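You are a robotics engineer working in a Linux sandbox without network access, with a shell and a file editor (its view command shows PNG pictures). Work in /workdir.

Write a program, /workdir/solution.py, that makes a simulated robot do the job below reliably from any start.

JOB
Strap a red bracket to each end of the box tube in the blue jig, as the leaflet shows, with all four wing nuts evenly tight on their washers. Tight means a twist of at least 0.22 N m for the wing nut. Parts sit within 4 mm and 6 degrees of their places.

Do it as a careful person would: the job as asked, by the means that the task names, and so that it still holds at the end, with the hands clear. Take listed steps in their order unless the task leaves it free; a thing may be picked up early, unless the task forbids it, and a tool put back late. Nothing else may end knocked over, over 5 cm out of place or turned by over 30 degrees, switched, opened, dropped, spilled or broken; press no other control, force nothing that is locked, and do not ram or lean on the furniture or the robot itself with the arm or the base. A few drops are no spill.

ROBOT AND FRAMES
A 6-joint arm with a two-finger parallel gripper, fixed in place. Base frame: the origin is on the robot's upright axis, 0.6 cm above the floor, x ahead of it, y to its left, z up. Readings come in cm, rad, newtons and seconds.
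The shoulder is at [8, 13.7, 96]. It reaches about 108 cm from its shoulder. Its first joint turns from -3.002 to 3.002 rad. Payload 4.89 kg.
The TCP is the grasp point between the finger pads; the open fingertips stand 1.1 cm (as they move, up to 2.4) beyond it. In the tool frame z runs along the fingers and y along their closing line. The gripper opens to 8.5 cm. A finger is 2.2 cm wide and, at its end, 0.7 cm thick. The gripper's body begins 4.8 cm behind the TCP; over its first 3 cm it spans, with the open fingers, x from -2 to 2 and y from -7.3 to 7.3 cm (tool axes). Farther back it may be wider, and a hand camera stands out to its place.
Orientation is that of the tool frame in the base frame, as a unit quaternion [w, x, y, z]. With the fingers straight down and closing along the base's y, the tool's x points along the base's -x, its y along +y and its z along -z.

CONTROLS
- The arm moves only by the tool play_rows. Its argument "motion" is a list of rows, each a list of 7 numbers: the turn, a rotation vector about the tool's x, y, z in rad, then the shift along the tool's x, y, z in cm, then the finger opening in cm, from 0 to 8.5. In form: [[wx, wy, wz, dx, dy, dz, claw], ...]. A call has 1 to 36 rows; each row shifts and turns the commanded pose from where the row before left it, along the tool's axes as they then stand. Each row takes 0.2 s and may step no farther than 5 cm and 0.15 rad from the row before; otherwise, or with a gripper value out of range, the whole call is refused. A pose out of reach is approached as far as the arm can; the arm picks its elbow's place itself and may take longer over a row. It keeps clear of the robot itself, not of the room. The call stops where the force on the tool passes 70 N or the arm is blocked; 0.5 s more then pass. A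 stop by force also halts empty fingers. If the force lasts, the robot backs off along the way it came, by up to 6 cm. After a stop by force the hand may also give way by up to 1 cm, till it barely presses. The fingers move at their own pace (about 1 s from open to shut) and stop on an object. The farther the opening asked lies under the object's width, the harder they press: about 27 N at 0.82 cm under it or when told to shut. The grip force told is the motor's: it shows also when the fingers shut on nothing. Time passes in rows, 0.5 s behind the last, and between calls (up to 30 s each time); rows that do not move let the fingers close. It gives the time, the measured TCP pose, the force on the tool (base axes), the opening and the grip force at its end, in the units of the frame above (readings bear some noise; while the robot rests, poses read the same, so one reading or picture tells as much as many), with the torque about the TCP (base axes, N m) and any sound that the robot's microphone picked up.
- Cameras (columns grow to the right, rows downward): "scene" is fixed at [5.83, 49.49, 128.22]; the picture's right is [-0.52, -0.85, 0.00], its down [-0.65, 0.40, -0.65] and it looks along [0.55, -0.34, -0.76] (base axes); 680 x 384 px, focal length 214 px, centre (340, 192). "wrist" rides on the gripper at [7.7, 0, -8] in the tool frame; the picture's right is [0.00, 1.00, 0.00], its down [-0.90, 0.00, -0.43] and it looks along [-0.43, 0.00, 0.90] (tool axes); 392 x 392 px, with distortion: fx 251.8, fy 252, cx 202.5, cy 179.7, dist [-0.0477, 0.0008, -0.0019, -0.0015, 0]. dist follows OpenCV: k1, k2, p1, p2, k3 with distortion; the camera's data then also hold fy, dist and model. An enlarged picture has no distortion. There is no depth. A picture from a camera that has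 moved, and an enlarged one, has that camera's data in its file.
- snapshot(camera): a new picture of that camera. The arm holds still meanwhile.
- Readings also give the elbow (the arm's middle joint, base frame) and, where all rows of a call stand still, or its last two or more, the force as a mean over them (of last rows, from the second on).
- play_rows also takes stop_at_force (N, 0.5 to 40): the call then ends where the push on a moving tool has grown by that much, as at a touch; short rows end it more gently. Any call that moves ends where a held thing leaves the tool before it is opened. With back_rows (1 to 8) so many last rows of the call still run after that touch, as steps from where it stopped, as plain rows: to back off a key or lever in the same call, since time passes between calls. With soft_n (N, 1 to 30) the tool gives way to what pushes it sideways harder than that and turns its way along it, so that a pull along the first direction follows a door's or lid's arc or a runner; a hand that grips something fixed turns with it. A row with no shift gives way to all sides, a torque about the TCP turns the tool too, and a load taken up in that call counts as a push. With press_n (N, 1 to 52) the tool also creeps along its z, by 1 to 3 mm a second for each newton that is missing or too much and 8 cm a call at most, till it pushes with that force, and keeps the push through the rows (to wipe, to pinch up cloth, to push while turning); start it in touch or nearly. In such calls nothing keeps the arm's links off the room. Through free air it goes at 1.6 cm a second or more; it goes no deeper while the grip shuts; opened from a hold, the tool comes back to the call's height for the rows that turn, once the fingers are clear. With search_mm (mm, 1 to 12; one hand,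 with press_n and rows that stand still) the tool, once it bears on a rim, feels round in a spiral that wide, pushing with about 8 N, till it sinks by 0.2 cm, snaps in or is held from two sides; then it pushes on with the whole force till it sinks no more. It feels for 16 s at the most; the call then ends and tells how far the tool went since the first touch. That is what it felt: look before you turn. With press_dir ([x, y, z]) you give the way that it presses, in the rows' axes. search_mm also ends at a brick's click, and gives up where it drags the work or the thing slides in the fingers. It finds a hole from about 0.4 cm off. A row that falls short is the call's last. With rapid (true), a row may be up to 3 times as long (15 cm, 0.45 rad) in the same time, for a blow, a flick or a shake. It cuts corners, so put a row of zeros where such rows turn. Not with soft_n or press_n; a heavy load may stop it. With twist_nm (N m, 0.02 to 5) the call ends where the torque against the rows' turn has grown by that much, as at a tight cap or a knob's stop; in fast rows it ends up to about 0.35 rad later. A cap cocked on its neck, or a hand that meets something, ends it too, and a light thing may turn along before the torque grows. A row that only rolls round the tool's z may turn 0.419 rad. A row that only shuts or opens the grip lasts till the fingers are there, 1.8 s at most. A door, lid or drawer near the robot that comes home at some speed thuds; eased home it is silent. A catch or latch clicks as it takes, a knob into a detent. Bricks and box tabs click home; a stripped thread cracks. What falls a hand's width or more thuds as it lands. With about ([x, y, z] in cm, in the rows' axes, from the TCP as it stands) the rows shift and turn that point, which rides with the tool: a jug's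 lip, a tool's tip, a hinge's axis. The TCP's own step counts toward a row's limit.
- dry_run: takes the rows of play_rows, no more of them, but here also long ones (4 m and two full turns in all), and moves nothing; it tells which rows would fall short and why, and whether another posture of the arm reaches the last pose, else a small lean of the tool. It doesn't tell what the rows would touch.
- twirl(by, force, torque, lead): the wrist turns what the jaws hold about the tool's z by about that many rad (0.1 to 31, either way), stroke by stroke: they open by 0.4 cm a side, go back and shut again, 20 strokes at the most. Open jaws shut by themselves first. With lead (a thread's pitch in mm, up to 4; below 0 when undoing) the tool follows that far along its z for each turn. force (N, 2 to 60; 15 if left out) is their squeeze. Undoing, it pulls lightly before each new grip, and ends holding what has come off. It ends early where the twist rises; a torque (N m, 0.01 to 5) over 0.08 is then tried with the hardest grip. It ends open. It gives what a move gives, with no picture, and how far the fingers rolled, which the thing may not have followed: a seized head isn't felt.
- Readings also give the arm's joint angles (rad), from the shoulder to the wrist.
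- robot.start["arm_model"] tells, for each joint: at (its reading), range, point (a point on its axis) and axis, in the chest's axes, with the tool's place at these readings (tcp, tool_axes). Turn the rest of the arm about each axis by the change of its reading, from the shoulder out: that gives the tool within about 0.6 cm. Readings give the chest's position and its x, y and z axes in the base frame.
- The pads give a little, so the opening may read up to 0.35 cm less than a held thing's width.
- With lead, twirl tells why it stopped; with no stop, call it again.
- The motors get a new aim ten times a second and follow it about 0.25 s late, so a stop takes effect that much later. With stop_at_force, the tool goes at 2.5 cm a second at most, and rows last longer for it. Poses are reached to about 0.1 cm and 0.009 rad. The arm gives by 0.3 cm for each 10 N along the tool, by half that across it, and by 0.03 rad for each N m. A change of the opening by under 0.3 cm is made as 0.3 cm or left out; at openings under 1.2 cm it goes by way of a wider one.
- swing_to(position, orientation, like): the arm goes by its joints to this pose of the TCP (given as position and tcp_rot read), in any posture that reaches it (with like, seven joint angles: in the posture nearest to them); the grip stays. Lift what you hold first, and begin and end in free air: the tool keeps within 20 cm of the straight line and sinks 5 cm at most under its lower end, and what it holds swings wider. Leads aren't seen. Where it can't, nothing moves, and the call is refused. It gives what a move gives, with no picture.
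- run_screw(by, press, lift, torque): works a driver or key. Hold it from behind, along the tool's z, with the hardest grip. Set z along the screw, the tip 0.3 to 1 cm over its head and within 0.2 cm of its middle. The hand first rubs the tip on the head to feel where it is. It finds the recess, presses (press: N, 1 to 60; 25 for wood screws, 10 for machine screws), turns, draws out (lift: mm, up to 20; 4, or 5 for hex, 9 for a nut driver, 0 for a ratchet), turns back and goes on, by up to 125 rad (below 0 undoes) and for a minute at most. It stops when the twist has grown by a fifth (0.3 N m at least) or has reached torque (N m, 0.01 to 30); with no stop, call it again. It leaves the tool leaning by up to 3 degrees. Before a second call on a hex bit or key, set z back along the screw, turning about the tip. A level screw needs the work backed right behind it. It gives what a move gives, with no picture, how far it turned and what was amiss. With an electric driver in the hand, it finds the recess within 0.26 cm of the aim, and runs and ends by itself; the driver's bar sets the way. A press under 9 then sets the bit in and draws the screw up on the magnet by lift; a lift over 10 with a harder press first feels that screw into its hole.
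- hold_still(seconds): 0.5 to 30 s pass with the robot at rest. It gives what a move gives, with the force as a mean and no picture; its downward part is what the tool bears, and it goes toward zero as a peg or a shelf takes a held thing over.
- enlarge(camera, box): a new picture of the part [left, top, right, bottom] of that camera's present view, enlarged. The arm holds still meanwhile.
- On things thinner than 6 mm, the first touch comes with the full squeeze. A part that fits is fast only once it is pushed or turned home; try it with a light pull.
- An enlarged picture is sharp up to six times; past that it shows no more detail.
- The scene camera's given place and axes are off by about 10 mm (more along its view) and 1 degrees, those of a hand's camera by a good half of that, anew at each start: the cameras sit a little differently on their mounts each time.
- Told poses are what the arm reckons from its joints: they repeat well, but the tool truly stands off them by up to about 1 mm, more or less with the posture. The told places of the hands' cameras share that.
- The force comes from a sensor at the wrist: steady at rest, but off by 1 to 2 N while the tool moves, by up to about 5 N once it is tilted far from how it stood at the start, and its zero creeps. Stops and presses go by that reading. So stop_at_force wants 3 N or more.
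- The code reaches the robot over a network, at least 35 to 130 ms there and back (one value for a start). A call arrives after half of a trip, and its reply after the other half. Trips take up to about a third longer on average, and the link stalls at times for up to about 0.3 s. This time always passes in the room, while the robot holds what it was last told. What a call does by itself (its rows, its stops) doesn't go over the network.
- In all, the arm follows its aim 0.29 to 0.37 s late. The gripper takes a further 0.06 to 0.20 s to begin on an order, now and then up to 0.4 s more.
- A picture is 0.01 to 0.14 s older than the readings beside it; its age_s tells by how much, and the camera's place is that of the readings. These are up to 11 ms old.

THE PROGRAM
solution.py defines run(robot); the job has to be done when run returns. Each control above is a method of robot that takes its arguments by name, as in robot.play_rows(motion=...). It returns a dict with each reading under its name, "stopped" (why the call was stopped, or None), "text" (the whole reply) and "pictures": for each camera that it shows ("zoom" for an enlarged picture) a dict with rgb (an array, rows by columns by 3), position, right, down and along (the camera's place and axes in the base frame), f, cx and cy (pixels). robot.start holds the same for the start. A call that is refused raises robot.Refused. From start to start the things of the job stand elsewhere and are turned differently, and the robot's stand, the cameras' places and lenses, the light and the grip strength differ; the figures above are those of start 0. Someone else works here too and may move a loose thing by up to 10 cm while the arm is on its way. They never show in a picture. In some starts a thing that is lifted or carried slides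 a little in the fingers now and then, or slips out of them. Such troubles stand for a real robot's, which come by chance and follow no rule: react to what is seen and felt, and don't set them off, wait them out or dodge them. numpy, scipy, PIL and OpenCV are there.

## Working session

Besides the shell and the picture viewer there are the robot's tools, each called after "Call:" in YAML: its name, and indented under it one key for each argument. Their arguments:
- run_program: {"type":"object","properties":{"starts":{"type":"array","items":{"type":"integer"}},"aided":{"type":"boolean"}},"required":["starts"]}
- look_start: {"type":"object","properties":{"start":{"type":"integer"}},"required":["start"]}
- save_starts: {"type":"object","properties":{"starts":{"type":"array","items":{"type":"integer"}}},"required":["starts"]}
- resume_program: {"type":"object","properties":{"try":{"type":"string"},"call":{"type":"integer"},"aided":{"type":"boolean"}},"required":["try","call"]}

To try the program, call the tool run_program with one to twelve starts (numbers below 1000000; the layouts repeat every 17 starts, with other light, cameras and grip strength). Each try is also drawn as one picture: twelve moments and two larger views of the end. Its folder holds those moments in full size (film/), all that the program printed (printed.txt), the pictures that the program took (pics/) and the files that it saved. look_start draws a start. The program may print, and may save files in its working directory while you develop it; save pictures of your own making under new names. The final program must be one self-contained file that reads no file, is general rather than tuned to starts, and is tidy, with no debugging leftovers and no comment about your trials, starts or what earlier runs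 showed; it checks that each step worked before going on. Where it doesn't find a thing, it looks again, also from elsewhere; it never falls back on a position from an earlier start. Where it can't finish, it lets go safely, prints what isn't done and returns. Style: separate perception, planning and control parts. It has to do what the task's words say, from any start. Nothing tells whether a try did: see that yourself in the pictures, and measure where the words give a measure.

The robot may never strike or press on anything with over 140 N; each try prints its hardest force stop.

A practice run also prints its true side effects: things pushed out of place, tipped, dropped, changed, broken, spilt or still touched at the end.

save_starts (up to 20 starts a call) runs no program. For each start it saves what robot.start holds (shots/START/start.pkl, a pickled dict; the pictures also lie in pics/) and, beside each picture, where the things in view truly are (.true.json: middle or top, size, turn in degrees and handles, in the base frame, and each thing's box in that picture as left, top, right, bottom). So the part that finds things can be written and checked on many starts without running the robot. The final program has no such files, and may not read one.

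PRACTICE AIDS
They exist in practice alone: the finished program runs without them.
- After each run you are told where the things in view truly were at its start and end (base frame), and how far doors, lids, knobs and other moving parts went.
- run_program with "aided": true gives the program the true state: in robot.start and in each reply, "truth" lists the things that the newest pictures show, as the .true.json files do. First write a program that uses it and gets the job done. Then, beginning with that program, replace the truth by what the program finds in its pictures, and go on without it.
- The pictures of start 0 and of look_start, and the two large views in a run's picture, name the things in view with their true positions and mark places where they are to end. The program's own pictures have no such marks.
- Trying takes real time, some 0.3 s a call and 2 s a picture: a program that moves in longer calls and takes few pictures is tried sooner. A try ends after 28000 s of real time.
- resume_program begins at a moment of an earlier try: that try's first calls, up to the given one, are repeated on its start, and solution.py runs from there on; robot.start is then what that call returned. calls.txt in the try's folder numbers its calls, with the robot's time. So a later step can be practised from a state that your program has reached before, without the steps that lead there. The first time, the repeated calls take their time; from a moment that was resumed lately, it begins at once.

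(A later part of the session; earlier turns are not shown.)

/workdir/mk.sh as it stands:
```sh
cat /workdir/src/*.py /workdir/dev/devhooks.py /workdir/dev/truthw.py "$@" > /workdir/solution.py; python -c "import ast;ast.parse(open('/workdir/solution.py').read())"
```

```bash
cd /workdir && cat dev/devhooks.py dev/resume.py dev/mkstate.py dev/full.py dev/brief.py; sed -n 1,60p dev/show.py
```

```text
import pickle,time,traceback
DEVLOG={'pics':[],'events':[]}
np.set_printoptions(precision=3,suppress=True,linewidth=170)
DEVTXT=[]; DEVT0=time.time()
def DEV_picture(p,eye):
    p.id=len(DEVLOG['pics'])
    DEVLOG['pics'].append(dict(png=cv2.imencode('.png',p.rgb)[1],told=p.told,camera=p.camera,f=p.f,centre=p.centre,tool=p.tool,opening=eye.arm.opening,t=eye.arm.reply['time_s']))
def DEV(*a):
    DEVTXT.append(f"[{len(DEVLOG['pics'])-1}|{DEVLOG.get('calls',0)}] "+' '.join(f'{x:.3f}' if isinstance(x,(float,np.floating)) else str(x) for x in a))
def DEV_event(name,**k): DEVLOG['events'].append(dict(name=name,pic=len(DEVLOG['pics'])-1,**k))
class DEV_Robot:
    def __init__(s,r): s._r=r; s.start=r.start; s.Refused=r.Refused; DEVLOG['calls']=0; DEVLOG['truth']={}
    def __getattr__(s,n):
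        def f(**k):
            r=getattr(s._r,n)(**k); DEVLOG['calls']+=1
            if 'truth' in r: DEVLOG['truth'][len(DEVLOG['pics'])]=r['truth']
            extra=[l for l in r['text'].split('\n') if l.split(':')[0] not in ('time_s','position','tcp_rot','wrist_force','torque','opening','finger_force','joint angles','elbow','chest position','chest axes','taken','mean force') and not l.startswith('joints allow') and not l.startswith('stops so far') and 'times; it has' not in l and 'changed by as much as was asked' not in l]
            if extra: DEV('   >>',n,' / '.join(extra)[:400])
            return r
        return f
def DEV_run(body,robot):
    try: body(DEV_Robot(robot))
    except Exception: DEV(traceback.format_exc()); print(traceback.format_exc()[-600:])
    DEV('real',time.time()-DEVT0,'cpu',time.process_time())
    pickle.dump(DEVLOG,open('log.pkl','wb')); open('log.txt','w').write('\n'.join(DEVTXT)+'\n')

DEV_NAMES={'strap':'black bolt strap','tube':'box tube','bracket':'red angle bracket','washer':'large washer'}
def DEV_fit(tag,thing,T,score,pictures,world,frame=None):
    F=world.jig if frame is None else frame; c=thing.shape.middle if frame is None else apply(inv(thing.pose),frame[:3,3])
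    mid=apply(T,thing.shape.middle); tr=''
    if DEVLOG['truth']:
        cand=[t for t in DEVLOG['truth'][max(DEVLOG['truth'])] if t['name']==DEV_NAMES.get(thing.kind.name,thing.kind.name)]
        if cand:
            t=min(cand,key=lambda t:norm(t['centre']-mid)); tr=f"| truth-fit {((t['centre']-mid)@F[:3,:3]).round(2)} tilt {t['tilt']}"
    DEV(tag,thing.kind.name,f'{score:.2f} at',apply(inv(world.jig),mid).round(2),f'tilt {math.degrees(angle_between(T[:3,2],EZ)):.1f} moved',((apply(T,c)-apply(thing.pose,c))@F[:3,:3]).round(2),np.degrees(rotvec(T[:3,:3]@thing.pose[:3,:3].T)@F[:3,:3]).round(1),tr)
    DEV_event('fit',tag=tag,kind=thing.kind.name,T=T,score=score,pics=[p.id for p in pictures],world=[(t.kind.name,t.pose) for t in world.things if t is not thing],jig=world.jig,prior=thing.pose)

def DEV_state(job):
    W=job.world
    DEV_event('state',call=DEVLOG['calls']+DEVLOG.get('base',0),D=job.scout.eye.correction,jig=W.jig,world=[(t.kind.name,t.pose) for t in W.things],flags=[(t.exact,t.fitted,list(t.misses)) for t in W.things],
              seats=[W.things.index(s.part) if s.part else None for s in job.seats],claw=job.arm.claw,aim=job.arm.aim)
    DEV('state',sum(e['name']=='state' for e in DEVLOG['events'])-1,'t',job.arm.reply['time_s'],'real',round(time.time()-DEVT0),'cpu',round(time.process_time()))
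def DEV_resume(robot):
    global sight_jig
    sight_jig=lambda a,e: DEVSTATE['jig']
    DEVLOG['base']=DEVSTATE['call']
    job=Job(robot,leaflet_seats()); job.scout.eye.correction=DEVSTATE['D']; W=job.world; W.surveyed=True
    job.arm.claw=DEVSTATE['claw']; job.arm.aim=DEVSTATE['aim']
    K={k.name:k for k in list(globals().values()) if isinstance(k,Kind)}
    W.things=[Thing(K[n],T) for n,T in DEVSTATE['world']]
    for t,(e,f,m) in zip(W.things,DEVSTATE['flags']): t.exact,t.fitted,t.misses=e,f,m
    for s,k in zip(job.seats,DEVSTATE['seats']): s.part=None if k is None else W.things[k]
    return job
def body(robot): DEV_resume(robot).do()
def run(robot): DEV_run(body,robot)
import pickle,sys,base64,glob
L=pickle.load(open(sorted(glob.glob(f'/workdir/runs/*{sys.argv[1]}/log.pkl'))[-1],'rb'))
S=[e for e in L['events'] if e['name']=='state'][int(sys.argv[2]) if len(sys.argv)>2 else -1]
print({k:S[k] for k in ('call','tag') if k in S})
open('/workdir/dev/state.py','w').write('import base64\nDEVSTATE=pickle.loads(base64.b64decode(%r))\n'%base64.b64encode(pickle.dumps(S)))
def body(robot): Job(robot,leaflet_seats()).do()
def run(robot): DEV_run(body,robot)
import sys,re
# brief.py run [until-regex]: one line per state
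out=[];cur=''
for l in open(f'/workdir/runs/{sys.argv[1]}/log.txt'):
    if len(sys.argv)>2 and re.search(sys.argv[2],l): break
    m=re.match(r'\[(-?\d+)\|(\d+)\] +(.*)',l)
    if not m: continue
    t=m[3]; w=t.split()
    def err():
        e=re.search(r'truth-fit \[(.*?)\]',t)
        d=sum(float(x)**2 for x in e[1].split())**.5 if e else 0
        return f'!{d:.2f}' if d>.22 else ''
    if t.startswith('state'): out.append(cur); cur=f'{w[1]}@{m[1]} {float(w[3]):.0f}s:'
    elif t.startswith('====='): cur+=' => '+' '.join(w[1:-1])
    elif t.startswith('examine'): cur+=' ex '+re.match(r'examine (?:wing )?(.*?) at',t)[1].replace(' 0.','.')+err()+(f"/{float(re.search(r'tilt (\S+)',t)[1]):.0f}" if 'nut' in t or 'strap' in t else '')
    elif t.startswith('in hand'): cur+=' h'+re.search(r' 0(\.\d+) at',t)[1]+err()
    elif t.startswith('last look'): cur+=' l'+re.search(r' 0(\.\d+) at',t)[1]
    elif t.startswith('plan'): cur+=' '+t[t.index('['):].replace(' ','')
    elif t.startswith('height'): cur+=f' H{float(w[1]):.2f}'
    elif t.startswith('first stroke'): cur+=f' sunk{w[3]}'
    elif t.startswith('gripped'): cur+=f' g{float(w[1]):.2f}'
    elif w[0] in('SETBACK','rough','pull','SNUG','TIGHT','real','Traceback','CHECK'): cur+=' '+t[:70]
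    elif t.startswith('>>') and not re.search('torque grew|push on|push grew',t): cur+=' '+t[13:90]
print('\n'.join(out+[cur]))
exec(open('/workdir/dev/lib.py').read())
# show.py run scale ncols ids...   (a-b ranges)
L=load(sys.argv[1]); sc=float(sys.argv[2]); ids=[]
for a in sys.argv[4:]: ids+=list(range(int(a.split('-')[0]),int(a.split('-')[-1])+1))
ims=[]
for i in ids:
    if i>=len(L['pics']): break
    ev=[e for e in L['events'] if e['name']=='fit' and i in e['pics']][-2:]
    ims.append(draw(mkpic(L['pics'][i]),[(KINDS[e['kind']].shape,e['T']) for e in ev],sc,label=f"{i} "+' '.join(f"{e['tag']} {e['score']:.2f}" for e in ev)))
sheet(ims,int(sys.argv[3]))
```

```bash
cd /workdir && python dev/mkstate.py 028_start7 21 && sh mk.sh dev/state.py dev/resume.py && ls runs | tail -5
```

```text
{'call': 482}
027_start7
028_start0
028_start1
028_start7
028_start8
```

Call:
resume_program:
  try: "028_start7"
  call: 482
  aided: true

```text
start 7: the program ran to its end; ended at 2132 s after 595 calls; force stops 0; side effects: none; picture: runs/029_start7/film.png
truly, at the start (base frame, cm): box tube middle [13.9, 79.9, 76.3], turned -157.0 degrees; black bolt strap middle [48.5, 64.3, 73.8], turned -34.0 degrees; red angle bracket middle [23.7, 68.6, 77.1], turned -109.0 degrees; large washer middle [66.4, 38.0, 75.6], turned -138.0 degrees; large washer middle [70.4, 33.5, 75.6], turned -138.0 degrees; black bolt strap middle [62.8, 51.3, 73.8], turned -35.0 degrees; red angle bracket middle [30.9, 66.3, 77.1], turned -109.0 degrees; large washer middle [70.0, 41.3, 75.6], turned -138.0 degrees; large washer middle [74.1, 36.9, 75.6], turned -138.0 degrees; wing nut middle [67.7, 29.8, 75.3], turned 5.0 degrees; wing nut middle [54.5, 24.4, 74.1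], turned -125.0 degrees; wing nut middle [58.8, 22.6, 74.1], turned -45.0 degrees; wing nut middle [76.7, 40.6, 74.1], turned 85.0 degrees; square picket middle [69.5, 14.6, 84.0], turned -41.0 degrees; square picket middle [72.5, 18.0, 84.0], turned -41.0 degrees; peg board middle [66.5, 34.1, 74.6], turned -48.0 degrees
truly, at the end (base frame, cm): box tube middle [47.2, 47.6, 77.3], turned 138.0 degrees; black bolt strap middle [40.2, 53.8, 77.8], turned 48.0 degrees; red angle bracket middle [54.4, 41.2, 78.7], turned 47.0 degrees; large washer middle [42.9, 56.7, 80.7], turned -62.0 degrees; large washer middle [57.0, 44.4, 80.7], turned -56.0 degrees; black bolt strap middle [54.1, 41.4, 77.8], turned -133.0 degrees; red angle bracket middle [40.0, 53.9, 78.7], turned -132.0 degrees; large washer middle [37.5, 50.7, 80.7], turned -30.0 degrees; large washer middle [51.4, 38.3, 80.7], turned -155.0 degrees; wing nut middle [56.9, 44.4, 81.9], turned -10.0 degrees; wing nut middle [42.9, 56.8, 81.9], turned -180.0 degrees; wing nut middle [37.4, 50.7, 81.9], turned 156.0 degrees; wing nut middle [51.4, 38.4, 81.9], turned -53.0 degrees; leaflet middle [66.5, 66.7, 88.0], turned -39.0 degrees; peg board middle [66.5, 34.1, 74.6], turned -48.0 degrees; square picket middle [78.4, 24.8, 84.0], turned -41.0 degrees
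Setback: the wing nut has been moved.
```

```bash
cd /workdir && grep -v -E "examine|in hand|last look|plan" runs/029_start7/log.txt | cut -c1-150 | sed -n 1,75p; wc -l runs/029_start7/log.txt
```

```text
[-1|1] ===== left rear wing nut 899.900
[-1|1] state 0 t 899.900 real 492 cpu 1
[0|7] touch floor True -0.007 height 0.236
[0|9] gripped 1.600 of 3.700 69.100 F [-0.9 -0.6  3.9] off [-0.044  0.041 -0.18 ]
[0|17] state 1 t 939.500 real 524 cpu 6
[3|24] recognise wing nut lying 0.675
[3|24] at rest 0.675 0.677 dz -0.009 turn 0.004
[4|29] gripped 1.670 of 1.690 68.800 F [-0.2  0.4  0. ] off [-0.012 -0.02   0.027]
[6|39] height -0.104 lateral [0.003 0.001] F [-0.8  0.5  0.2] [-0.05 -0.11  0.01] 1.670
[6|40] first stroke: sunk 0.120 h 7.126 F [-0.7 -0.4  4. ] [-0.08  0.08  0.04] roll 2.618
[6|41] pull -3.300 0.010
[6|44] hub 1.670 F [ 0.   0.3 -0.6] [-0.05 -0.05  0.  ] off [-0.008 -0.04   0.077] roll -0.526
[6|45] turned 3.426 h 7.172 F [ 0.1  0.2 -0.5] [-0.04 -0.01  0.01] 1.670
[6|48] hub 1.670 F [ 0.6  0.2 -0.4] [-0.06 -0.02 -0.01] off [0.037 0.    0.089] roll -0.238
[6|49] turned 3.134 h 7.109 F [-0.4  0.3 -0.5] [-0.05 -0.09  0.02] 1.670
[6|52] hub 1.670 F [-0.6  0.2 -0.4] [-0.01 -0.09  0.  ] off [-0.01  -0.041  0.117] roll -0.247
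[6|53] turned 3.149 h 7.047 F [-0.6  0.  -0.6] [ 0.01 -0.06  0.02] 1.670
[6|56] hub 1.670 F [-0.1  0.1 -0.3] [-0.02 -0.02 -0.01] off [-0.015 -0.05   0.084] roll -0.239
[6|57] turned 3.138 h 6.984 F [-0.3  0.2 -0.2] [-0.03 -0.06  0.02] 1.670
[6|60] hub 1.670 F [ 0.3 -0.1 -0.5] [-0.03 -0.01  0.01] off [ 0.014 -0.02   0.121] roll -0.243
[6|61] turned 3.141 h 6.922 F [-0.9  0.3 -0.8] [-0.05 -0.09  0.01] 1.670
[6|64] hub 1.670 F [ 0.2 -0.1 -0.6] [0.01 0.01 0.  ] off [ 0.014 -0.079  0.069] roll -0.247
[6|65] turned 1.103 h 6.900 F [ 0.   0.  -0.6] [0.03 0.   0.04] 1.670
[6|67] ===== left front wing nut 1063.900
[6|67] state 2 t 1063.900 real 686 cpu 8
[7|73] touch floor True 0.023 height 0.236
[7|75] gripped 1.560 of 3.700 69.100 F [-0.6 -1.   3.4] off [ 0.082 -0.091 -0.073]
[7|82] state 3 t 1100.600 real 718 cpu 12
[10|89] recognise wing nut lying 0.674
[10|89] at rest 0.674 0.674 dz 0.001 turn 0.004
[13|95] at rest 0.654 0.658 dz -0.031 turn 0.002
[14|100] gripped 1.670 of 1.690 68.600 F [-0.2  0.4  0.1] off [ 0.04  -0.024 -0.053]
[16|108] height -0.117 lateral [ 0.011 -0.004] F [0.  0.3 0.1] [ 0.   -0.03  0.  ] 1.670
[16|109] first stroke: sunk 0.100 h 7.133 F [-0.3 -0.1  4.4] [-0.01  0.03  0.04] roll 2.617
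[16|110] pull -3.100 0.000
[16|113] hub 1.670 F [ 0.3  0.2 -0.3] [-0.04 -0.11  0.  ] off [0.004 0.018 0.047] roll -0.532
[16|114] turned 3.431 h 7.182 F [-0.1  0.3  0.1] [-0.02 -0.03  0.02] 1.670
[16|117] hub 1.670 F [ 0.8  0.  -0.2] [-0.02  0.02  0.  ] off [0.062 0.007 0.029] roll -0.238
[16|118] turned 3.137 h 7.119 F [ 0.   0.2 -0.3] [-0.01 -0.05  0.02] 1.670
[16|121] hub 1.670 F [ 0.8 -0.3  0.1] [0.01 0.   0.01] off [0.009 0.016 0.036] roll -0.248
[16|122] turned 3.146 h 7.057 F [ 0.6 -2.  -0.2] [-0.09 -0.13  0.03] 1.670
[16|125] hub 1.670 F [0.7 0.  0.1] [-0.03 -0.05  0.  ] off [ 0.052 -0.01   0.024] roll -0.240
[16|126] turned 3.137 h 6.994 F [ 0.1  0.5 -0.1] [-0.09 -0.06  0.01] 1.670
[16|129] hub 1.670 F [ 0.3 -0.1 -0.1] [-0.03 -0.06 -0.01] off [0.001 0.021 0.071] roll -0.245
[16|130] turned 3.145 h 6.932 F [-0.1  0.6 -2.9] [-0.02 -0.07  0.01] 1.670
[16|133] hub 1.670 F [0.3 0.  0.1] [-0.05 -0.05  0.02] off [0.062 0.007 0.079] roll -0.244
[16|134] turned 1.603 h 6.900 F [-0.3  0.3  0.1] [ 0.   -0.08  0.01] 1.670
[16|135] ===== right rear wing nut 1233.900
[16|135] state 4 t 1233.900 real 890 cpu 15
[17|137] SETBACK the wing nut has been moved
[17|139] state 5 t 1245.800 real 900 cpu 19
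[20|146] at rest 0.679 0.664 dz 0.054 turn 0.014
[21|152] touch floor True 0.007 height 0.381
[21|154] gripped 0.320 of 3.700 63.800 F [-0.4  0.4 -0.2] off [ 0.007  0.091 -0.039]
[21|161] state 6 t 1298.200 real 943 cpu 30
[24|168] recognise wing nut lying 0.701
[24|168] at rest 0.701 0.699 dz 0.005 turn 0.003
[27|174] at rest 0.685 0.692 dz -0.034 turn 0.010
[28|179] gripped 1.670 of 1.690 68.700 F [0.1 0.2 0.5] off [0.01  0.037 0.007]
[30|187] height -0.104 lateral [-0.009 -0.031] F [-0.7  0.9  0.3] [ 0.06 -0.04 -0.03] 1.670
[30|188] first stroke: sunk 0.110 h 7.136 F [-2.3  0.1  4.2] [-0.01  0.03  0.05] roll 2.629
[30|189] pull -3.100 0.000
[30|192] hub 1.670 F [ 0.2 -0.3 -0.4] [ 0.04 -0.02  0.  ] off [-0.056 -0.007  0.027] roll -0.514
[30|193] turned 3.415 h 7.172 F [-3.1 -3.1 -0.1] [-0.07 -0.01  0.03] 1.670
[30|196] hub 1.670 F [-0.6  0.2 -0.1] [ 0.03 -0.05 -0.02] off [-0.    -0.036  0.079] roll -0.244
[30|197] turned 3.151 h 7.109 F [-3.  -2.3  0.3] [-0.05 -0.02  0.05] 1.670
[30|200] hub 1.670 F [-0.2  0.1 -0.2] [-0.04 -0.05 -0.01] off [ 0.022 -0.001  0.116] roll -0.232
[30|201] turned 3.134 h 7.047 F [-3.1 -1.9 -0.2] [-0.01  0.    0.04] 1.670
[30|204] hub 1.670 F [-0.3 -0.1  0.1] [ 0.03 -0.07  0.  ] off [ 0.001 -0.008  0.064] roll -0.239
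[30|205] turned 3.139 h 6.985 F [-0.3  1.   0.2] [-0.12 -0.03  0.01] 1.670
[30|208] hub 1.670 F [-1.1  0.7  0.5] [-0.02 -0.11  0.  ] off [-0.007 -0.014  0.072] roll -0.244
[30|209] turned 3.150 h 6.922 F [-3.5 -2.7  0.5] [ 0.08 -0.07  0.05] 1.670
[30|212] hub 1.670 F [-0.4  0.1  0.3] [ 0.   -0.06  0.  ] off [ 0.007 -0.029  0.029] roll -0.240
[30|213] turned 1.103 h 6.900 F [-0.2 -0.2 -0.1] [ 0.03 -0.05  0.03] 1.670
[30|215] ===== right front wing nut 1426.200
372 runs/029_start7/log.txt
```

View /workdir/runs/029_start7/film.png

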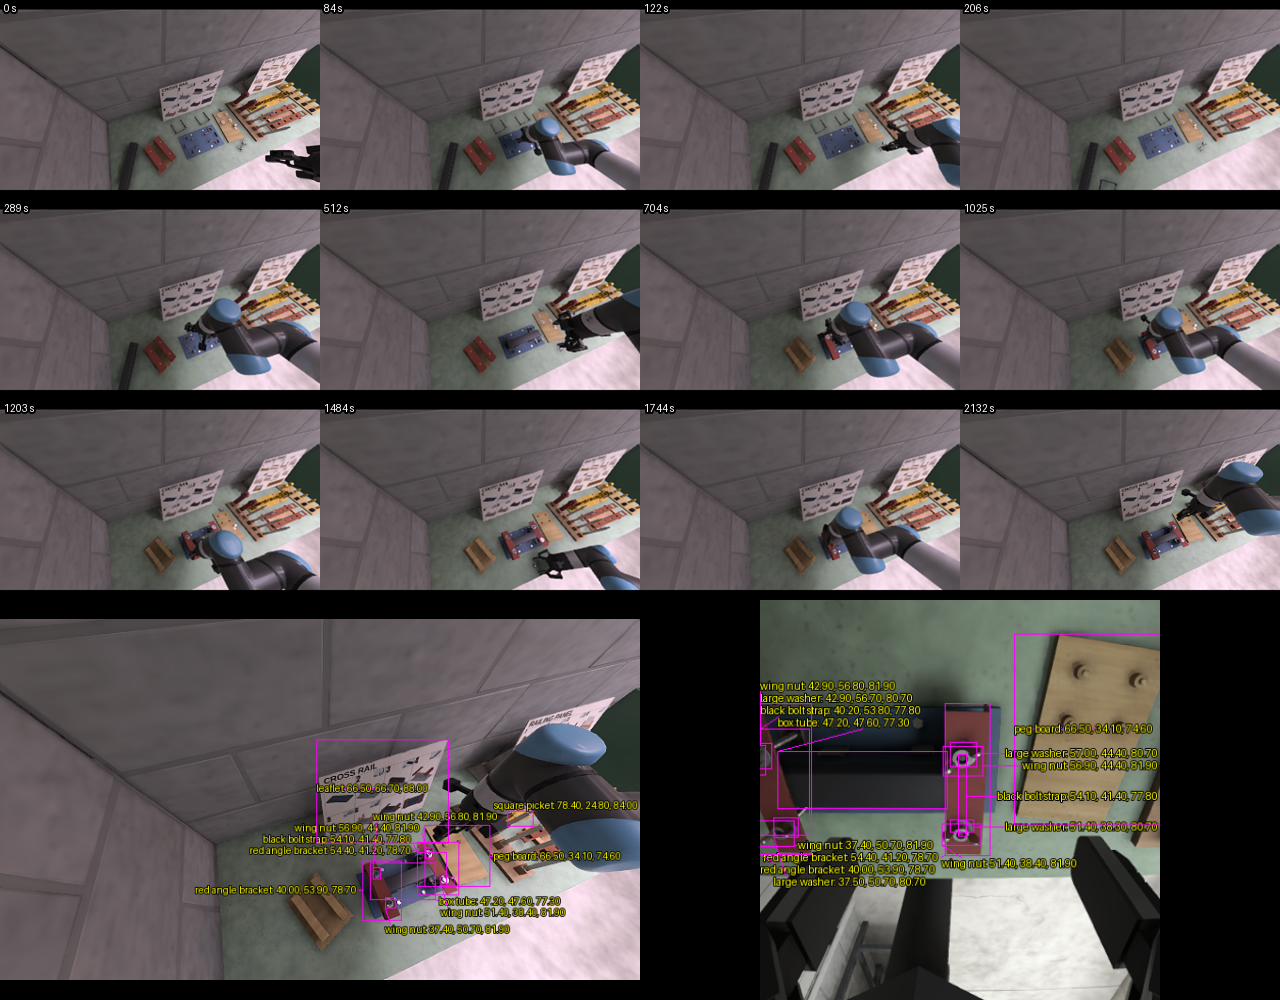

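```bash
cd /workdir && cat > dev/tight.py <<'E'
import sys,re
# compact view of the snug/tighten part of a log
L=open(f'/workdir/runs/{sys.argv[1]}/log.txt').read().split('\n')
k=max([i for i,l in enumerate(L) if 'pull' in l]+[0])
k=next(i for i in range(k,len(L)) if 'state' in L[i])
cur=''
for l in L[k:]:
    m=re.match(r'\[(-?\d+)\|(\d+)\] +(.*)',l)
    if not m: continue
    t=m[3]; w=t.split()
    if w[0]=='hub':
        v=re.findall(r'\[(.*?)\]',t); print(cur); cur=f'{m[2]} hub {w[1][:4]} T{float(v[1].split()[2]):.2f}:'
    elif w[0]=='turned':
        v=re.findall(r'\[(.*?)\]',t); F=[float(x) for x in v[0].split()]
        cur+=f' {float(w[1]):.2f}'+(f'@{w[3]}' if abs(float(w[1]))>.1 else '')+f'/{float(v[1].split()[2]):.2f}'+(f'(o{w[-1][:4]})' if abs(float(w[-1])-1.67)>.02 else '')+(f'F{[round(x) for x in F]}' if max(map(abs,F))>4 else '')
    elif w[0]=='>>': cur+=' >>'+t[13:40]
    elif w[0] in('recognise','at'): pass
    else: cur+='\n'+t[:150]
print(cur)
E
python dev/tight.py 029_start7
```

```text
state 10 t 1654.300 real 1453 cpu 42
312 hub 1.67 T0.01: >>stopped in row 29: the torq 3.20@6.836/-0.05
319 hub 1.67 T0.01: >>stopped in row 23: the torq 1.02@6.880/-0.06
SNUG True
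325 hub 1.67 T0.02: >>stopped in row 26: the torq 3.02@6.840/0.01
331 hub 1.67 T0.01: >>stopped in row 29: the torq 1.33@6.873/-0.07
SNUG True
state 11 t 1747.200 real 1668 cpu 42
337 hub 1.67 T0.02: 0.03/0.08 0.03/0.11 0.03/0.10 0.02/0.09 0.03/0.09 0.03/0.12 0.03/0.10 0.03/0.09 0.04/0.11 0.02/0.09 0.03/0.09 0.02/0.12 0.03/0.11 0.03/0.12 0.03/0.11 0.03/0.11 0.03/0.13 0.03/0.14 0.03/0.11 0.03/0.12 0.03/0.13 0.03/0.12 0.03/0.12 0.03/0.13 0.03/0.13 0.04/0.13 0.02/0.13 0.03/0.17 0.03/0.15 0.03/0.14 0.03/0.16 0.02/0.14 0.03/0.13 0.03/0.15F[1, -4, 1] 0.03/0.18 0.03/0.18 0.03/0.19 0.03/0.20 0.03/0.18 0.03/0.15 0.03/0.17 0.03/0.23
TIGHT 0.200 1.249 0.210
383 hub 1.67 T0.04: 0.02/0.27
TIGHT 0.200 0.022 0.230
388 hub 1.67 T0.01: 0.02/0.21 0.03/0.21 0.04/0.21 0.03/0.18 0.03/0.16 0.03/0.16 0.03/0.17 0.04/0.04 0.03/0.10(o1.63) 0.04/0.03(o1.63)F[-2, -4, 1] 0.02/0.02(o1.63) 0.03/-0.04(o1.60)F[-2, -5, 1] 0.03/0.04(o1.60) 0.03/0.14(o1.60)F[-6, -4, 1] 0.03/0.20(o1.56)F[-6, -4, 2] 0.03/0.23(o1.56)F[-7, -4, 2]
TIGHT 0.200 0.473 0.220
409 hub 1.67 T0.03: 0.03/0.07 0.03/0.08 0.04/0.09 0.03/0.09 0.02/0.09 0.03/0.09F[-4, -2, 1] 0.03/0.09 0.03/0.09 0.03/0.08 0.03/0.08F[-4, -2, 0] 0.03/0.09 0.03/0.09 0.03/0.09 0.02/0.09 0.04/0.11 0.03/0.11 0.02/0.11 0.04/0.12 0.03/0.12 0.03/0.15 0.03/0.12 0.03/0.15 0.03/0.11 0.03/0.14 0.03/0.10 0.03/0.12 0.03/0.13 0.03/0.13 0.03/0.14 0.03/0.00 0.02/0.13F[-4, -3, 0] 0.03/0.13 0.03/0.14 0.03/0.13F[-4, -2, 1] 0.03/0.16 0.03/0.14 0.03/0.12 0.03/0.17 0.03/0.13 0.03/0.18F[-4, -1, 2] 0.03/0.17 0.03/0.13 0.03/0.17 0.03/0.25
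TIGHT 0.200 1.310 0.220
458 hub 1.67 T0.07: 0.03/0.19 0.03/0.21 0.03/0.17 0.03/0.14 0.03/0.13 0.02/0.08(o1.63) 0.04/0.06(o1.63) 0.03/0.01(o1.63) 0.04/0.01(o1.60) 0.03/0.02(o1.60) 0.03/0.11(o1.60) 0.03/0.21(o1.56) 0.03/0.20(o1.56) 0.03/0.18(o1.60) 0.03/0.22(o1.60) 0.03/0.22(o1.60) 0.03/0.22(o1.60) 0.03/0.22(o1.60) 0.03/0.22(o1.60) 0.03/0.26(o1.60) 0.03/0.26(o1.60) 0.03/0.26(o1.60) 0.03/0.29(o1.60) 0.03/0.31(o1.60) 0.03/0.30(o1.60) 0.03/0.31(o1.60) 0.03/0.34(o1.60) 0.03/0.36(o1.60) 0.03/0.36(o1.60) 0.03/0.37(o1.60) 0.03/0.38(o1.60) 0.03/0.41(o1.60) 0.03/0.44(o1.60)
TIGHT 0.360 0.983 0.370
496 hub 1.67 T0.02: 0.02/0.25 0.03/0.23 0.03/0.18 0.03/0.16 0.04/0.13 0.03/0.08(o1.63) 0.04/0.03(o1.63) 0.03/0.01(o1.63) 0.03/-0.01(o1.60) 0.03/0.08(o1.60) 0.03/0.20(o1.56) 0.03/0.31(o1.56) 0.02/0.42(o1.56)
TIGHT 0.360 0.375 0.400
514 hub 1.56 T0.06: 0.02/0.39(o1.56) 0.03/0.55(o1.60)
TIGHT 0.360 0.045 0.490
521 hub 1.67 T0.04: 0.03/0.14 0.03/0.13 0.03/0.13 0.03/0.23 0.03/0.19 0.03/0.19 0.03/0.15 0.03/0.25 0.03/0.24 0.03/0.27 0.03/0.25 0.03/0.22 0.03/0.20 0.03/0.17 0.03/0.14 0.03/0.11 0.03/0.09(o1.63) 0.03/0.02(o1.63) 0.03/-0.01(o1.63) 0.03/0.00(o1.60) 0.03/0.07(o1.60) 0.03/0.18(o1.56) 0.03/0.26(o1.56) 0.03/0.27(o1.56) 0.03/0.25(o1.56) 0.03/0.22(o1.56) 0.02/0.29(o1.56) 0.03/0.24(o1.56) 0.03/0.33(o1.56) 0.04/0.35(o1.56) 0.03/0.33(o1.56) 0.03/0.31(o1.56) 0.03/0.37(o1.56) 0.03/0.36(o1.56) 0.03/0.40(o1.56)
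TIGHT 0.360 1.041 0.360
examine wing nut 0.75 at [-9.29  4.12  7.62] tilt 0.0 moved [ 0.13  0.07 -0.22] [ 0.   0.  28.2] | truth-fit [ 0.02 -0.03  0.18] tilt 0
examine wing nut 0.74 at [-9.43 -4.08  7.62] tilt 0.0 moved [ 0.    0.07 -0.23] [-0.  -0.  23.7] | truth-fit [ 0.05 -0.04  0.18] tilt 0
examine wing nut 0.73 at [9.37 4.06 7.63] tilt 0.0 moved [-0.07 -0.08 -0.22] [-0.  -0.  23.8] | truth-fit [ 0.06 -0.03  0.17] tilt 0
examine wing nut 0.74 at [ 9.19 -4.14  7.63] tilt 0.0 moved [-0.23 -0.08 -0.21] [-0.   0.  24.8] | truth-fit [0.06 0.03 0.17] tilt 0
examine bracket 0.78 at [-9.59  0.06  4.62] tilt 0.2 moved [ 0.07  0.07 -0.04] [-0.1  0.4 -0.7] | truth-fit [ 0.06 -0.06 -0.01] tilt 90
examine bracket 0.74 at [9.62 0.02 4.63] tilt 0.2 moved [-0.08 -0.08 -0.06] [-0.1 -0.  -1.3] | truth-fit [ 0.04 -0.05 -0.03] tilt 90
state 12 t 2132.200 real 2586 cpu 46
real 2586.465 cpu 46.084
```

```bash
cd /workdir; wc -l runs/029_start7/calls.txt; sed -n '786,822p' runs/029_start7/calls.txt | cut -c1-140; grep -n -E "first stroke|pull" runs/029_start7/log.txt | cut -c1-150; grep -n -E "HUB|LEAD" src/c_parts.py
```

```text
1077 runs/029_start7/calls.txt
786 1636.9 s play_rows
787 1643.3 s play_rows
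788 1644.9 s play_rows
789 1647.6 s play_rows
790 1649.8 s play_rows
791 1652.6 s play_rows
792 1654.3 s play_rows
793 1657.1 s play_rows
794 1659.1 s play_rows
795 1669.8 s play_rows
796 1678.1 s play_rows
797 1679.8 s play_rows
798 1681.4 s play_rows
799 1685.2 s play_rows
800 1687.7 s play_rows
801 1689.9 s play_rows
802 1697.3 s play_rows
803 1698.9 s play_rows
804 1700.5 s play_rows
805 1702.6 s play_rows
806 1705.2 s play_rows
807 1707.4 s play_rows
808 1716.9 s play_rows
809 1723.5 s play_rows
810 1725.2 s play_rows
811 1729.4 s play_rows
812 1732.0 s play_rows
813 1734.0 s play_rows
814 1743.9 s play_rows
815 1745.6 s play_rows
816 1747.2 s play_rows
817 1748.4 s play_rows
818 1750.9 s play_rows
819 1753.3 s play_rows
820 1754.7 s play_rows
821 1756.0 s play_rows
822 1757.4 s play_rows
17:[6|40] first stroke: sunk 0.120 h 7.126 F [-0.7 -0.4  4. ] [-0.08  0.08  0.04] roll 2.618
18:[6|41] pull -3.300 0.010
49:[16|109] first stroke: sunk 0.100 h 7.133 F [-0.3 -0.1  4.4] [-0.01  0.03  0.04] roll 2.617
50:[16|110] pull -3.100 0.000
87:[30|188] first stroke: sunk 0.110 h 7.136 F [-2.3  0.1  4.2] [-0.01  0.03  0.05] roll 2.629
88:[30|189] pull -3.100 0.000
125:[44|276] first stroke: sunk 0.110 h 7.141 F [-3.4 -2.5  3.8] [-0.03 -0.11  0.05] roll 2.618
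126:[44|277] pull -1.000 0.000
129:[45|284] first stroke: sunk 0.102 h 7.153 F [ 0.7 -1.1 -3.3] [-0.12 -0.36  0.05] roll 2.613
130:[45|285] pull -3.700 0.010
13:HUB = 1.69              # width of a wing nut's hub
14:LEAD = 0.125 / (2 * math.pi)    # how far a nut goes along its bolt for each radian
68:    return Shape([lathe([(HUB / 2, 0), (HUB / 2, 0.98)]), *mirrored(wing, "x")], 0.13,
200:           [Pinch((0, 0, 0.55), EY, HUB, [(0, 0.25)], approach=-EZ),
201:            Pinch((0, 0, 0.5), EY, HUB, pad_places((0, 0.3), (0.5, 0.3)), 0.3, False),
```

```bash
cd /workdir && sed -n '118,134p' runs/029_start7/log.txt | cut -c1-190; sed -n '748,768p' runs/029_start7/calls.txt | tr '\n' ';'; python dev/show.py 029_start7 1.0 4 43-45 30; sed -n 62,70p src/c_parts.py
```

```text
[41|262] examine wing nut 0.71 at [ -1.28 -14.36   0.22] tilt 0.0 moved [0.01 0.   0.  ] [-0. -0.  0.] | truth-fit [ 0.03 -0.06 -0.01] tilt 0
[41|262] plan wing nut 13 checked; [(0, 0, 1.69, 0.6)]
[42|264] last look wing nut 0.64 at [ -1.28 -14.4    0.22] tilt 0.0 moved [-0.   -0.03 -0.  ] [ 0. -0. -0.] | truth-fit [ 0.03 -0.02 -0.01] tilt 0
[42|267] gripped 1.670 of 1.690 68.900 F [0.  0.2 0.6] off [ 0.06  -0.032 -0.033]
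[43|270] in hand wing nut 0.78 at [ -1.3  -14.35   4.18] tilt 0.1 moved [-0.01 -0.02 -0.02] [ 0.  -0.1  0.1] | truth-fit [ 0.06 -0.07 -0.03] tilt 0
[44|272] in hand wing nut 0.81 at [ 9.45 -4.03  9.87] tilt 2.1 moved [-0.02 -0.    0.02] [-0.3  1.7  0.1] | truth-fit [ 0.1   0.03 -0.03] tilt 0
[44|275] height -0.100 lateral [-0.017 -0.026] F [-1.2 -0.1  0.3] [ 0.02 -0.12  0.04] 1.670
[44|276] first stroke: sunk 0.110 h 7.141 F [-3.4 -2.5  3.8] [-0.03 -0.11  0.05] roll 2.618
[44|277] pull -1.000 0.000
[45|280] in hand wing nut 0.83 at [ 9.35 -4.13  9.64] tilt 0.9 moved [-0.   -0.    0.02] [ 0.   0.5 -0. ] | truth-fit [ 0.14  0.02 -0.06] tilt 0
[45|283] height -0.095 lateral [-0.071  0.012] F [-0.2 -0.7 -2.5] [-0.04 -0.14  0.02] 1.670
[45|284] first stroke: sunk 0.102 h 7.153 F [ 0.7 -1.1 -3.3] [-0.12 -0.36  0.05] roll 2.613
[45|285] pull -3.700 0.010
[45|288] hub 1.670 F [-1.2  0.8  0.2] [-0.04 -0.06  0.01] off [0.093 0.16  0.205] roll -0.531
[45|289] turned 3.428 h 7.180 F [ 0.1 -0.7  0.2] [-0.13 -0.11 -0.01] 1.670
[45|292] hub 1.670 F [-0.6  0.3  0.3] [-0.01 -0.04  0.02] off [0.085 0.124 0.237] roll -0.241
[45|293] turned 3.132 h 7.117 F [-1.1  0.9  0.3] [-0.11 -0.07  0.03] 1.670
748 1530.1 s play_rows;749 1532.1 s play_rows;750 1533.9 s play_rows;751 1535.2 s play_rows;752 1535.3 s enlarge;753 1538.8 s play_rows;754 1538.9 s enlarge;755 1540.3 s play_rows;756 1543.0 s play_rows;757 1544.2 s play_rows;758 1552.1 s play_rows;759 1553.5 s play_rows;760 1554.9 s play_rows;761 1561.7 s play_rows;762 1561.8 s enlarge;763 1562.9 s play_rows;764 1563.8 s play_rows;765 1567.2 s play_rows;766 1575.2 s play_rows;767 1576.5 s play_rows;768 1578.3 s play_rows;

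def nut_shape():
    """Its frame is under the hub, with the wings along x."""
    outline = [(0.75, 0.2), (1.3, 0.39), (1.9, 1.21), (1.85, 1.8), (1.62, 2.03), (1.14, 1.97), (0.72, 0.97)]
    wing = np.array([[x, y, z] for x, z in outline for y in (-0.16, 0.16)])
    return Shape([lathe([(HUB / 2, 0), (HUB / 2, 0.98)]), *mirrored(wing, "x")], 0.13,
                 [((0, 0, 0), -EZ, 0.5), ((0, 0, 0.98), EZ, 0.5)])
```

View /workdir/v/a.png

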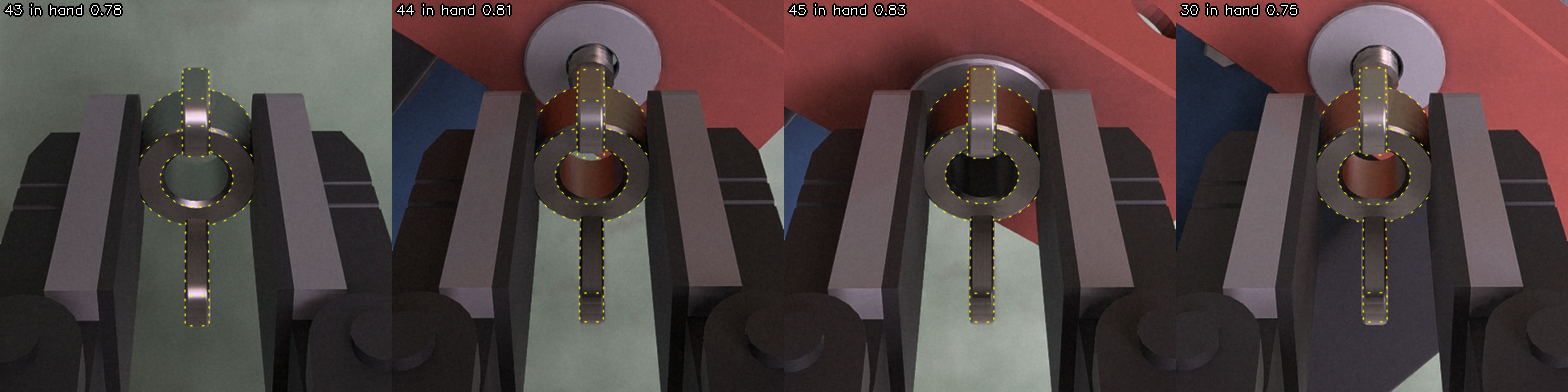

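```bash
cd /workdir && python - <<'E'
exec(open('/workdir/dev/p.py').read())
f='i3_wrench'
import os
print(open('/workdir/dev/p.py').read())
E
cat src/g1_route.py; sed -n 1,20p src/c_parts.py; sed -n 120,290p src/c_parts.py
```

```text
import re
def sub(f,a,b,n=1):
    s=open('/workdir/src/'+f).read(); assert s.count(a)>=1,(f,a); assert n!=1 or s.count(a)==1,(f,a,'many')
    open('/workdir/src/'+f,'w').write(s.replace(a,b))

def eased(steps):
    """Shares of the way, row by row, for a move that is so many full steps long."""
    count = math.ceil(steps + 1.0) if steps > 0.3 else 1
    k = np.arange(count)
    speed = np.minimum(1, (np.minimum(k, k[::-1]) + 1) / 2)
    return np.cumsum(speed) / speed.sum()


class Space:
    """The free room for the arm, with its fingers at some opening and perhaps a load (boxes in the tool frame)."""

    def __init__(self, kinematics, obstacles, opening, load=None):
        self.kin, self.obstacles = kinematics, obstacles
        self.front = Boxes.join([hand_boxes(opening)] + ([] if load is None else [load]))

    def clearance(self, T, most=2.0):
        """The least gap to the obstacles with the tool at T, or -inf if T is out of reach."""
        q = self.kin.inverse(T)
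        if q is None:
            return -math.inf
        return Boxes.join([self.front.at(T), self.kin.boxes(q)]).clearance(self.obstacles, most)

    def leg(self, A, B, step):
        """Poses from A to B: straight for the TCP, while the wrist turns the way its joints allow."""
        qa, qb = self.kin.inverse(A, strict=False), self.kin.inverse(B, strict=False)
        if qa is None or qb is None:
            return None

        def along(s):
            return pose(self.kin.forward(qa + s * (qb - qa))[:3, :3], (1 - s) * A[:3, 3] + s * B[:3, 3])

        marks = [along(s)[:3, :3] for s in np.linspace(0, 1, 7)]
        turn = 6 * max(norm(rotvec(a.T @ b) * (1, 1, 0.5)) for a, b in itertools.pairwise(marks))
        return [along(s) for s in eased(max(gap(A, B)[0] / step, turn / (0.032 * step)))]

    def route(self, A, B, step, cruise):
        """Poses along a clear way from A to B, or None. Away from its ends it keeps above the height cruise."""
        ends = [(T, max(-1.0, self.clearance(T)) - 0.1, self.front.at(T).lowest()) for T in (A, B)]

        def clear(T):
            needed = min(1.5, *(room + 0.15 * gap(T, end)[0] for end, room, _ in ends))
            level = min(cruise, *(low - 2 + 0.5 * norm((T - end)[:2, 3]) for end, _, low in ends))
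            return (self.front.at(T).lowest() > level and self.clearance(T) >= needed) or gap(T, A)[0] < 0.5

        def raised(T, level, inward):
            return shifted(T, EZ * max(0.0, level - T[2, 3]) - inward * unit((T[:3, 3] - self.kin.base) * (1, 1, 0)))

        def hanging(T):
            q = self.kin.inverse(T, strict=False)
            return T if q is None else pose(self.kin.forward([*q[:3], q[1] + q[2], math.pi / 2, q[5]])[:3, :3], T[:3, 3])

        top = max(A[2, 3], B[2, 3])
        arches = [[raised(A, top + up, a), raised(B, top + up, b)] for up in (0, 4, 9, 16, 26)
                  for a, b in ((0, 0), (3, 3), (0, 12), (12, 0), (12, 12), (25, 25))]
        for way in [[], *arches, *([a, hanging(a), hanging(b), b] for a, b in arches)]:
            poses = []
            for a, b in itertools.pairwise([A, *way, B]):
                leg = self.leg(a, b, step) if max(gap(a, b)) > 1e-3 else []
                if leg is None or not all(map(clear, leg[::-1])):
                    break
                poses += leg
            else:
                if all(clear(blend(a, b, 0.5)) for a, b in itertools.pairwise([A, *poses])):
                    return poses or [B]
        return None

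    def viewpoints(self, mount, target, distances, elevations, azimuths, start):
        """Clear tool poses that aim the camera at the target, those nearest to start first."""
        q0, found = self.kin.inverse(start, strict=False), []
        for rank, (distance, elevation) in enumerate(itertools.product(distances, elevations)):
            for turn in azimuths:
                way = heading(turn) * math.cos(elevation) - EZ * math.sin(elevation)
                T = pose(frame_zx(way, np.cross(EZ, heading(turn))), target - distance * way) @ inv(mount)
                if self.clearance(T) > 1.5:
                    found.append((0.5 * rank + np.abs(self.kin.inverse(T) - q0) @ (1, 1, 1, 1, 1, 0.5), T))
        return [T for _, T in sorted(found, key=lambda entry: entry[0])]


# ======================================================================
# The things of the job
# ======================================================================

PLATE = 0.8             # thickness of the jig's plate; the jig's frame lies on its top, y away from the robot
POCKET_X = 9.3          # the straps' places along the jig
BOLT_X = 4.1            # the bolts' places along a strap, and the holes' along a bracket
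BAR = 0.25              # thickness of a strap's bar
BOLT_TOP = 7.35
TUBE_HEIGHT = 6.0
SHEET = 0.3             # thickness of a bracket
WASHER_HEIGHT = 0.2
HUB = 1.69              # width of a wing nut's hub
LEAD = 0.125 / (2 * math.pi)    # how far a nut goes along its bolt for each radian
SLAB = 1.2              # thickness of the boards that hold the washers and the brackets
PEGS = [(x, y) for x in (-3, 3) for y in (2.5, 7.5)]
PEG_SHOULDER = 2.2
BATTENS = (-2.95, 4.55)
BATTEN_TOP = 5.4

    cell is the grain (cm) of a search for it, and sure the score of a fit that can be trusted.
    rests are (rotation, cost of using it as a halt on the way, or None).
    perch is the height above the bench at which it is kept on its board, if any.
    tint is its colour against the bench's, as mean and spread of brightness, redness and yellowness.
    """

    def __init__(self, name, shape, cell, sure, twins=(), rests=((np.eye(3), 0),), pinches=(), perch=None, tint=None):
        self.name, self.shape, self.cell, self.sure = name, shape, cell, sure
        self.rests, self.pinches, self.perch, self.tint = rests, pinches, perch, tint
        self.twins = [pose(rot(turn)) for turn in ((0, 0, 0), *twins)]
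        self.round = len(twins) > 8

    def lying(self, rests=None):
        """Its rests, or the given ones, at all headings that look different, as finely as a search needs them."""
        rests = [R for R, _ in self.rests] if rests is None else rests
        count, rotations = int(math.pi * self.shape.radius / self.cell), []
        for k, R in enumerate(rests):
            alike = [sum(R[2] @ twin[:3, :3] @ other[2] > 0.999 for twin in self.twins) for other in rests[:k + 1]]
            if not any(alike[:-1]):
                turns = np.linspace(0, 2 * math.pi / alike[-1], max(1, count // alike[-1]), endpoint=False)
                rotations += [rot(EZ * turn) @ R for turn in turns]
        return rotations

    def tumbled(self):
        """Rotations with any side up, for a thing that leans on something."""
        ups = [heading(2.4 * k) * math.sqrt(1 - z * z) + z * EZ for k, z in enumerate(np.linspace(-0.99, 0.99, 110))]
        turns = np.array(self.twins)[:, :3, :3]
        return self.lying([frame_zx(up, EX).T for up in ups if np.argmax(turns @ up @ (0.3, 0.5, 0.8)) == 0])

    def level(self, R):
        """The rest that is nearest to a rotation, at the same heading."""
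        rests = [rest for rest, _ in self.rests] + [np.eye(3)]
        up = max((R @ (rest[2] @ twin[:3, :3]) for rest in rests for twin in self.twins), key=lambda v: v[2])
        return rot(unit(np.cross(up, EZ)) * angle_between(up, EZ)) @ R

    def miss(self, A, B):
        """Distance and angle between two poses of such a thing."""
        shift = norm(apply(A, self.shape.middle) - apply(B, self.shape.middle))
        if self.round:
            return shift, abs(wrap(angle_between(A[:3, 2], B[:3, 2]), math.pi))
        return shift, min(gap(A @ twin, B)[1] for twin in self.twins)


def pad_places(*places):
    """Places on a pad as (sideways, depth behind the fingertip), with their mirror images."""
    return sorted({(side * x, depth) for x, depth in places for side in (1, -1)})


HALF_TURN = EZ * math.pi
WOOD = ((0.0, 0.28, 0.17), (1.5, 0.13, 0.17))
ON_BOLT = pad_places((0, 0.4), (0, 1.0), (0.6, 0.3), (0.75, 0.3))
ON_WING = pad_places((0, 0.25), (0, 0.5), (0, 1.0), (0.6, 0.14), (0.85, 0.14), (0.7, 0.3), (0.6, 0.6))
DIAMETERS = [heading(k * math.pi / 6) for k in range(6)]

STRAP = Kind("strap", strap_shape(), 0.3, 0.38, [HALF_TURN],
             [(rot(EX * rad(92)), 0), (rot(EX * rad(-92)), 0), (np.eye(3), 1.5)],
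             [Pinch((s * BOLT_X, 0, z), EX, 0.78, ON_BOLT, 0.1 * abs(z - 4)) for s in (1, -1) for z in (2.8, 4.4, 6.0)]
             + [Pinch((s * BOLT_X, 0, 6.0), EY, 0.78, [(0, 1.0)], 0.3) for s in (1, -1)]
             + [Pinch((0, 0, BAR / 2), EZ, BAR, [(0, 0.45)], firm=False)],
             tint=((-0.55, 0.1, -0.04), (0.35, 0.1, 0.15)))
TUBE = Kind("tube", tube_shape(), 0.5, 0.52, np.eye(3) * math.pi,
            [(rot(EX * k * math.pi / 2), 0) for k in range(4)],
            [Pinch((0, 0, z), EY, 4.0, [(0, 1.5)], 0.1 * (z == 0)) for z in (-1.2, 0, 1.2)]
            + [Pinch((0, y, 0), EZ, 6.0, [(0, 1.2)], 0.3, False) for y in (-0.6, 0.6)],
            tint=((-0.8, 0.11, -0.13), (0.4, 0.1, 0.12)))
BRACKET = Kind("bracket", bracket_shape(), 0.4, 0.55, [],
               [(rot(EX * math.pi), 0), (rot(EX * -math.pi / 2), 0), (rot(EX * math.pi / 4), None)],
               [Pinch((s * 3.5, 0.25, -0.15), EY, 3.8, [(0, 1.4)]) for s in (1, -1)],
               perch=BATTEN_TOP + SHEET - 3.8, tint=((-0.3, 0.7, 0.05), (1.0, 0.2, 0.4)))
WASHER = Kind("washer", washer_shape(), 0.15, 0.6,
              [rotvec(rot(EZ * k * math.pi / 6) @ rot(EX * flip)) for k in range(12) for flip in (0, math.pi)][1:],
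              pinches=[Pinch((0, 0, 0), line, 2.4, [(0, 0.3), (0, 0.45)]) for line in DIAMETERS]
              # One that lies flat is taken with the corners of the pads, since level fingertips run over it.
              + [Pinch((0, 0, 0), line, 2.4, pad_places((0.9, 0.135 - 0.16 * abs(lean))), approach=rot(line * lean) @ way)
                 for line in DIAMETERS for lean in (0.14, -0.14, 0.35, -0.35, 0.55, -0.55) for way in (EZ, -EZ)],
              perch=PEG_SHOULDER)
NUT = Kind("wing nut", nut_shape(), 0.2, 0.5, [HALF_TURN],
           [(np.eye(3), 0), (rot(EX * rad(123)), 0), (rot(EX * rad(-123)), 0), (rot(EX * math.pi), None)]
           + [(rot(EY * roll) @ rot(EX * side * math.pi / 2), 0.3 if roll else None)
              for roll in (0.36, 0, -0.36) for side in (1, -1)],
           [Pinch((0, 0, 0.55), EY, HUB, [(0, 0.25)], approach=-EZ),
            Pinch((0, 0, 0.5), EY, HUB, pad_places((0, 0.3), (0.5, 0.3)), 0.3, False),
            Pinch((0, 0, 1.35), EX, 3.8, ON_WING, firm=False),
            Pinch((0, 0, 1.0), EZ, 2.0, pad_places((0, 0.7), (0, 0.4)), 1.0, False)]
           + [Pinch(1.35 * EZ - apart / 2, heading(skew), 3.7, ON_WING, 0.2, False, apart)
              for skew in (0.36, -0.36) for s in (1, -1) for apart in [s * 1.23 * heading(skew + math.pi / 2)]])
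PEG_BOARD = Kind("peg board", peg_board_shape(), 0.5, 0.5, [HALF_TURN], tint=WOOD)
BATTEN_BOARD = Kind("batten board", batten_board_shape(), 0.5, 0.5, [HALF_TURN], tint=WOOD)
LEAFLET = Kind("leaflet", leaflet_shape(), 0.8, 0.45)


STOCK = {BRACKET: 2, TUBE: 1, PEG_BOARD: 1, BATTEN_BOARD: 1, STRAP: 2, WASHER: 4, NUT: 4}


class Thing:
    def __init__(self, kind, T):
        self.kind, self.shape, self.pose = kind, kind.shape, T
        self.exact = False      # whether it has been looked at closely, and left alone since
        self.fitted = False     # whether it has its place in the assembly
        self.misses = []        # the tool poses of grasps that came to nothing
        self.halts = []         # the poses in which it has been put down on its way

    @property
    def middle(self):
        return apply(self.pose, self.shape.middle)

    @property
    def boxes(self):
        return self.shape.boxes.at(self.pose)


class World:
    """What is known of the workplace."""

    # Until the bench has been surveyed, parts may lie anywhere on it and the leaflet anywhere along its back.
    UNSURVEYED = Boxes.around([block((-58, 34), (-20, 34), (-PLATE, 6)), block((-40, 34), (17, 34), (0, 14)),
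                               block((-40, 34), (23, 34), (0, 31))])

    def __init__(self, jig):
        self.jig, self.things, self.surveyed = jig, [], False

    @property
    def bench(self):
        return self.jig[2, 3] - PLATE

    def all(self, kind):
        return [thing for thing in self.things if thing.kind is kind]

    def loose(self, kind):
        return [thing for thing in self.all(kind) if not thing.fitted]

    def parts_near(self, boxes, reach):
        return [thing for thing in self.things if thing.kind.pinches and boxes.clearance(thing.boxes, reach) < reach]

    def disturb(self, boxes, reach):
        """Notes that the parts near these boxes may have been moved."""
        for thing in self.parts_near(boxes, reach):
            thing.exact = False

    def obstacles(self, *but):
        """All solid things as boxes; the bench comes first."""
        return Boxes.join([FIXTURES.at(self.jig), JIG.boxes.at(self.jig)]
                          + [thing.boxes for thing in self.things if thing not in but])

    def drawn(self, *but):
        """The shapes whose edges are expected in pictures, with their poses."""
        return [(JIG, self.jig)] + [(thing.shape, thing.pose) for thing in self.things if thing not in but]

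    def on_bench(self, points, border=0.0):
        local = apply(inv(self.jig), points)[..., :2]
        return ((local > BENCH[0] + border) & (local < BENCH[1] - border)).all(-1)

    def supports(self, point, *but):
        """Which of the obstacles are level, broad enough to bear a thing, and under a point."""
        boxes = self.obstacles(*but)
        upright = np.abs(boxes.axes[:, 2]) > 0.995
        local = np.einsum("ni,nij->nj", point - boxes.middle, boxes.axes)
        return upright.any(1) & (upright | ((boxes.half > 1.8) & (np.abs(local) < boxes.half))).all(1) & (boxes.tops() < point[2])

    def floor(self, point, *but):
        """The height of the bench, plate, board or part under a point."""
        return float(self.obstacles(*but).tops()[self.supports(point, *but)].max(initial=self.bench))

    def has_room(self, kind, T, *but):
        """Whether such a thing could be there without going through another."""
        inner = [piece.mean(0) for piece in kind.shape.pieces if not kind.round]
        twin = any(norm(thing.middle - apply(T, kind.shape.middle)) < 1 for thing in self.all(kind) if thing not in but)
        sunk = self.obstacles(*but).grown(-0.15).distance(apply(T, [*kind.shape.points[::5], *inner * 8])) == 0
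        return not twin and sunk.mean() < 0.15
```

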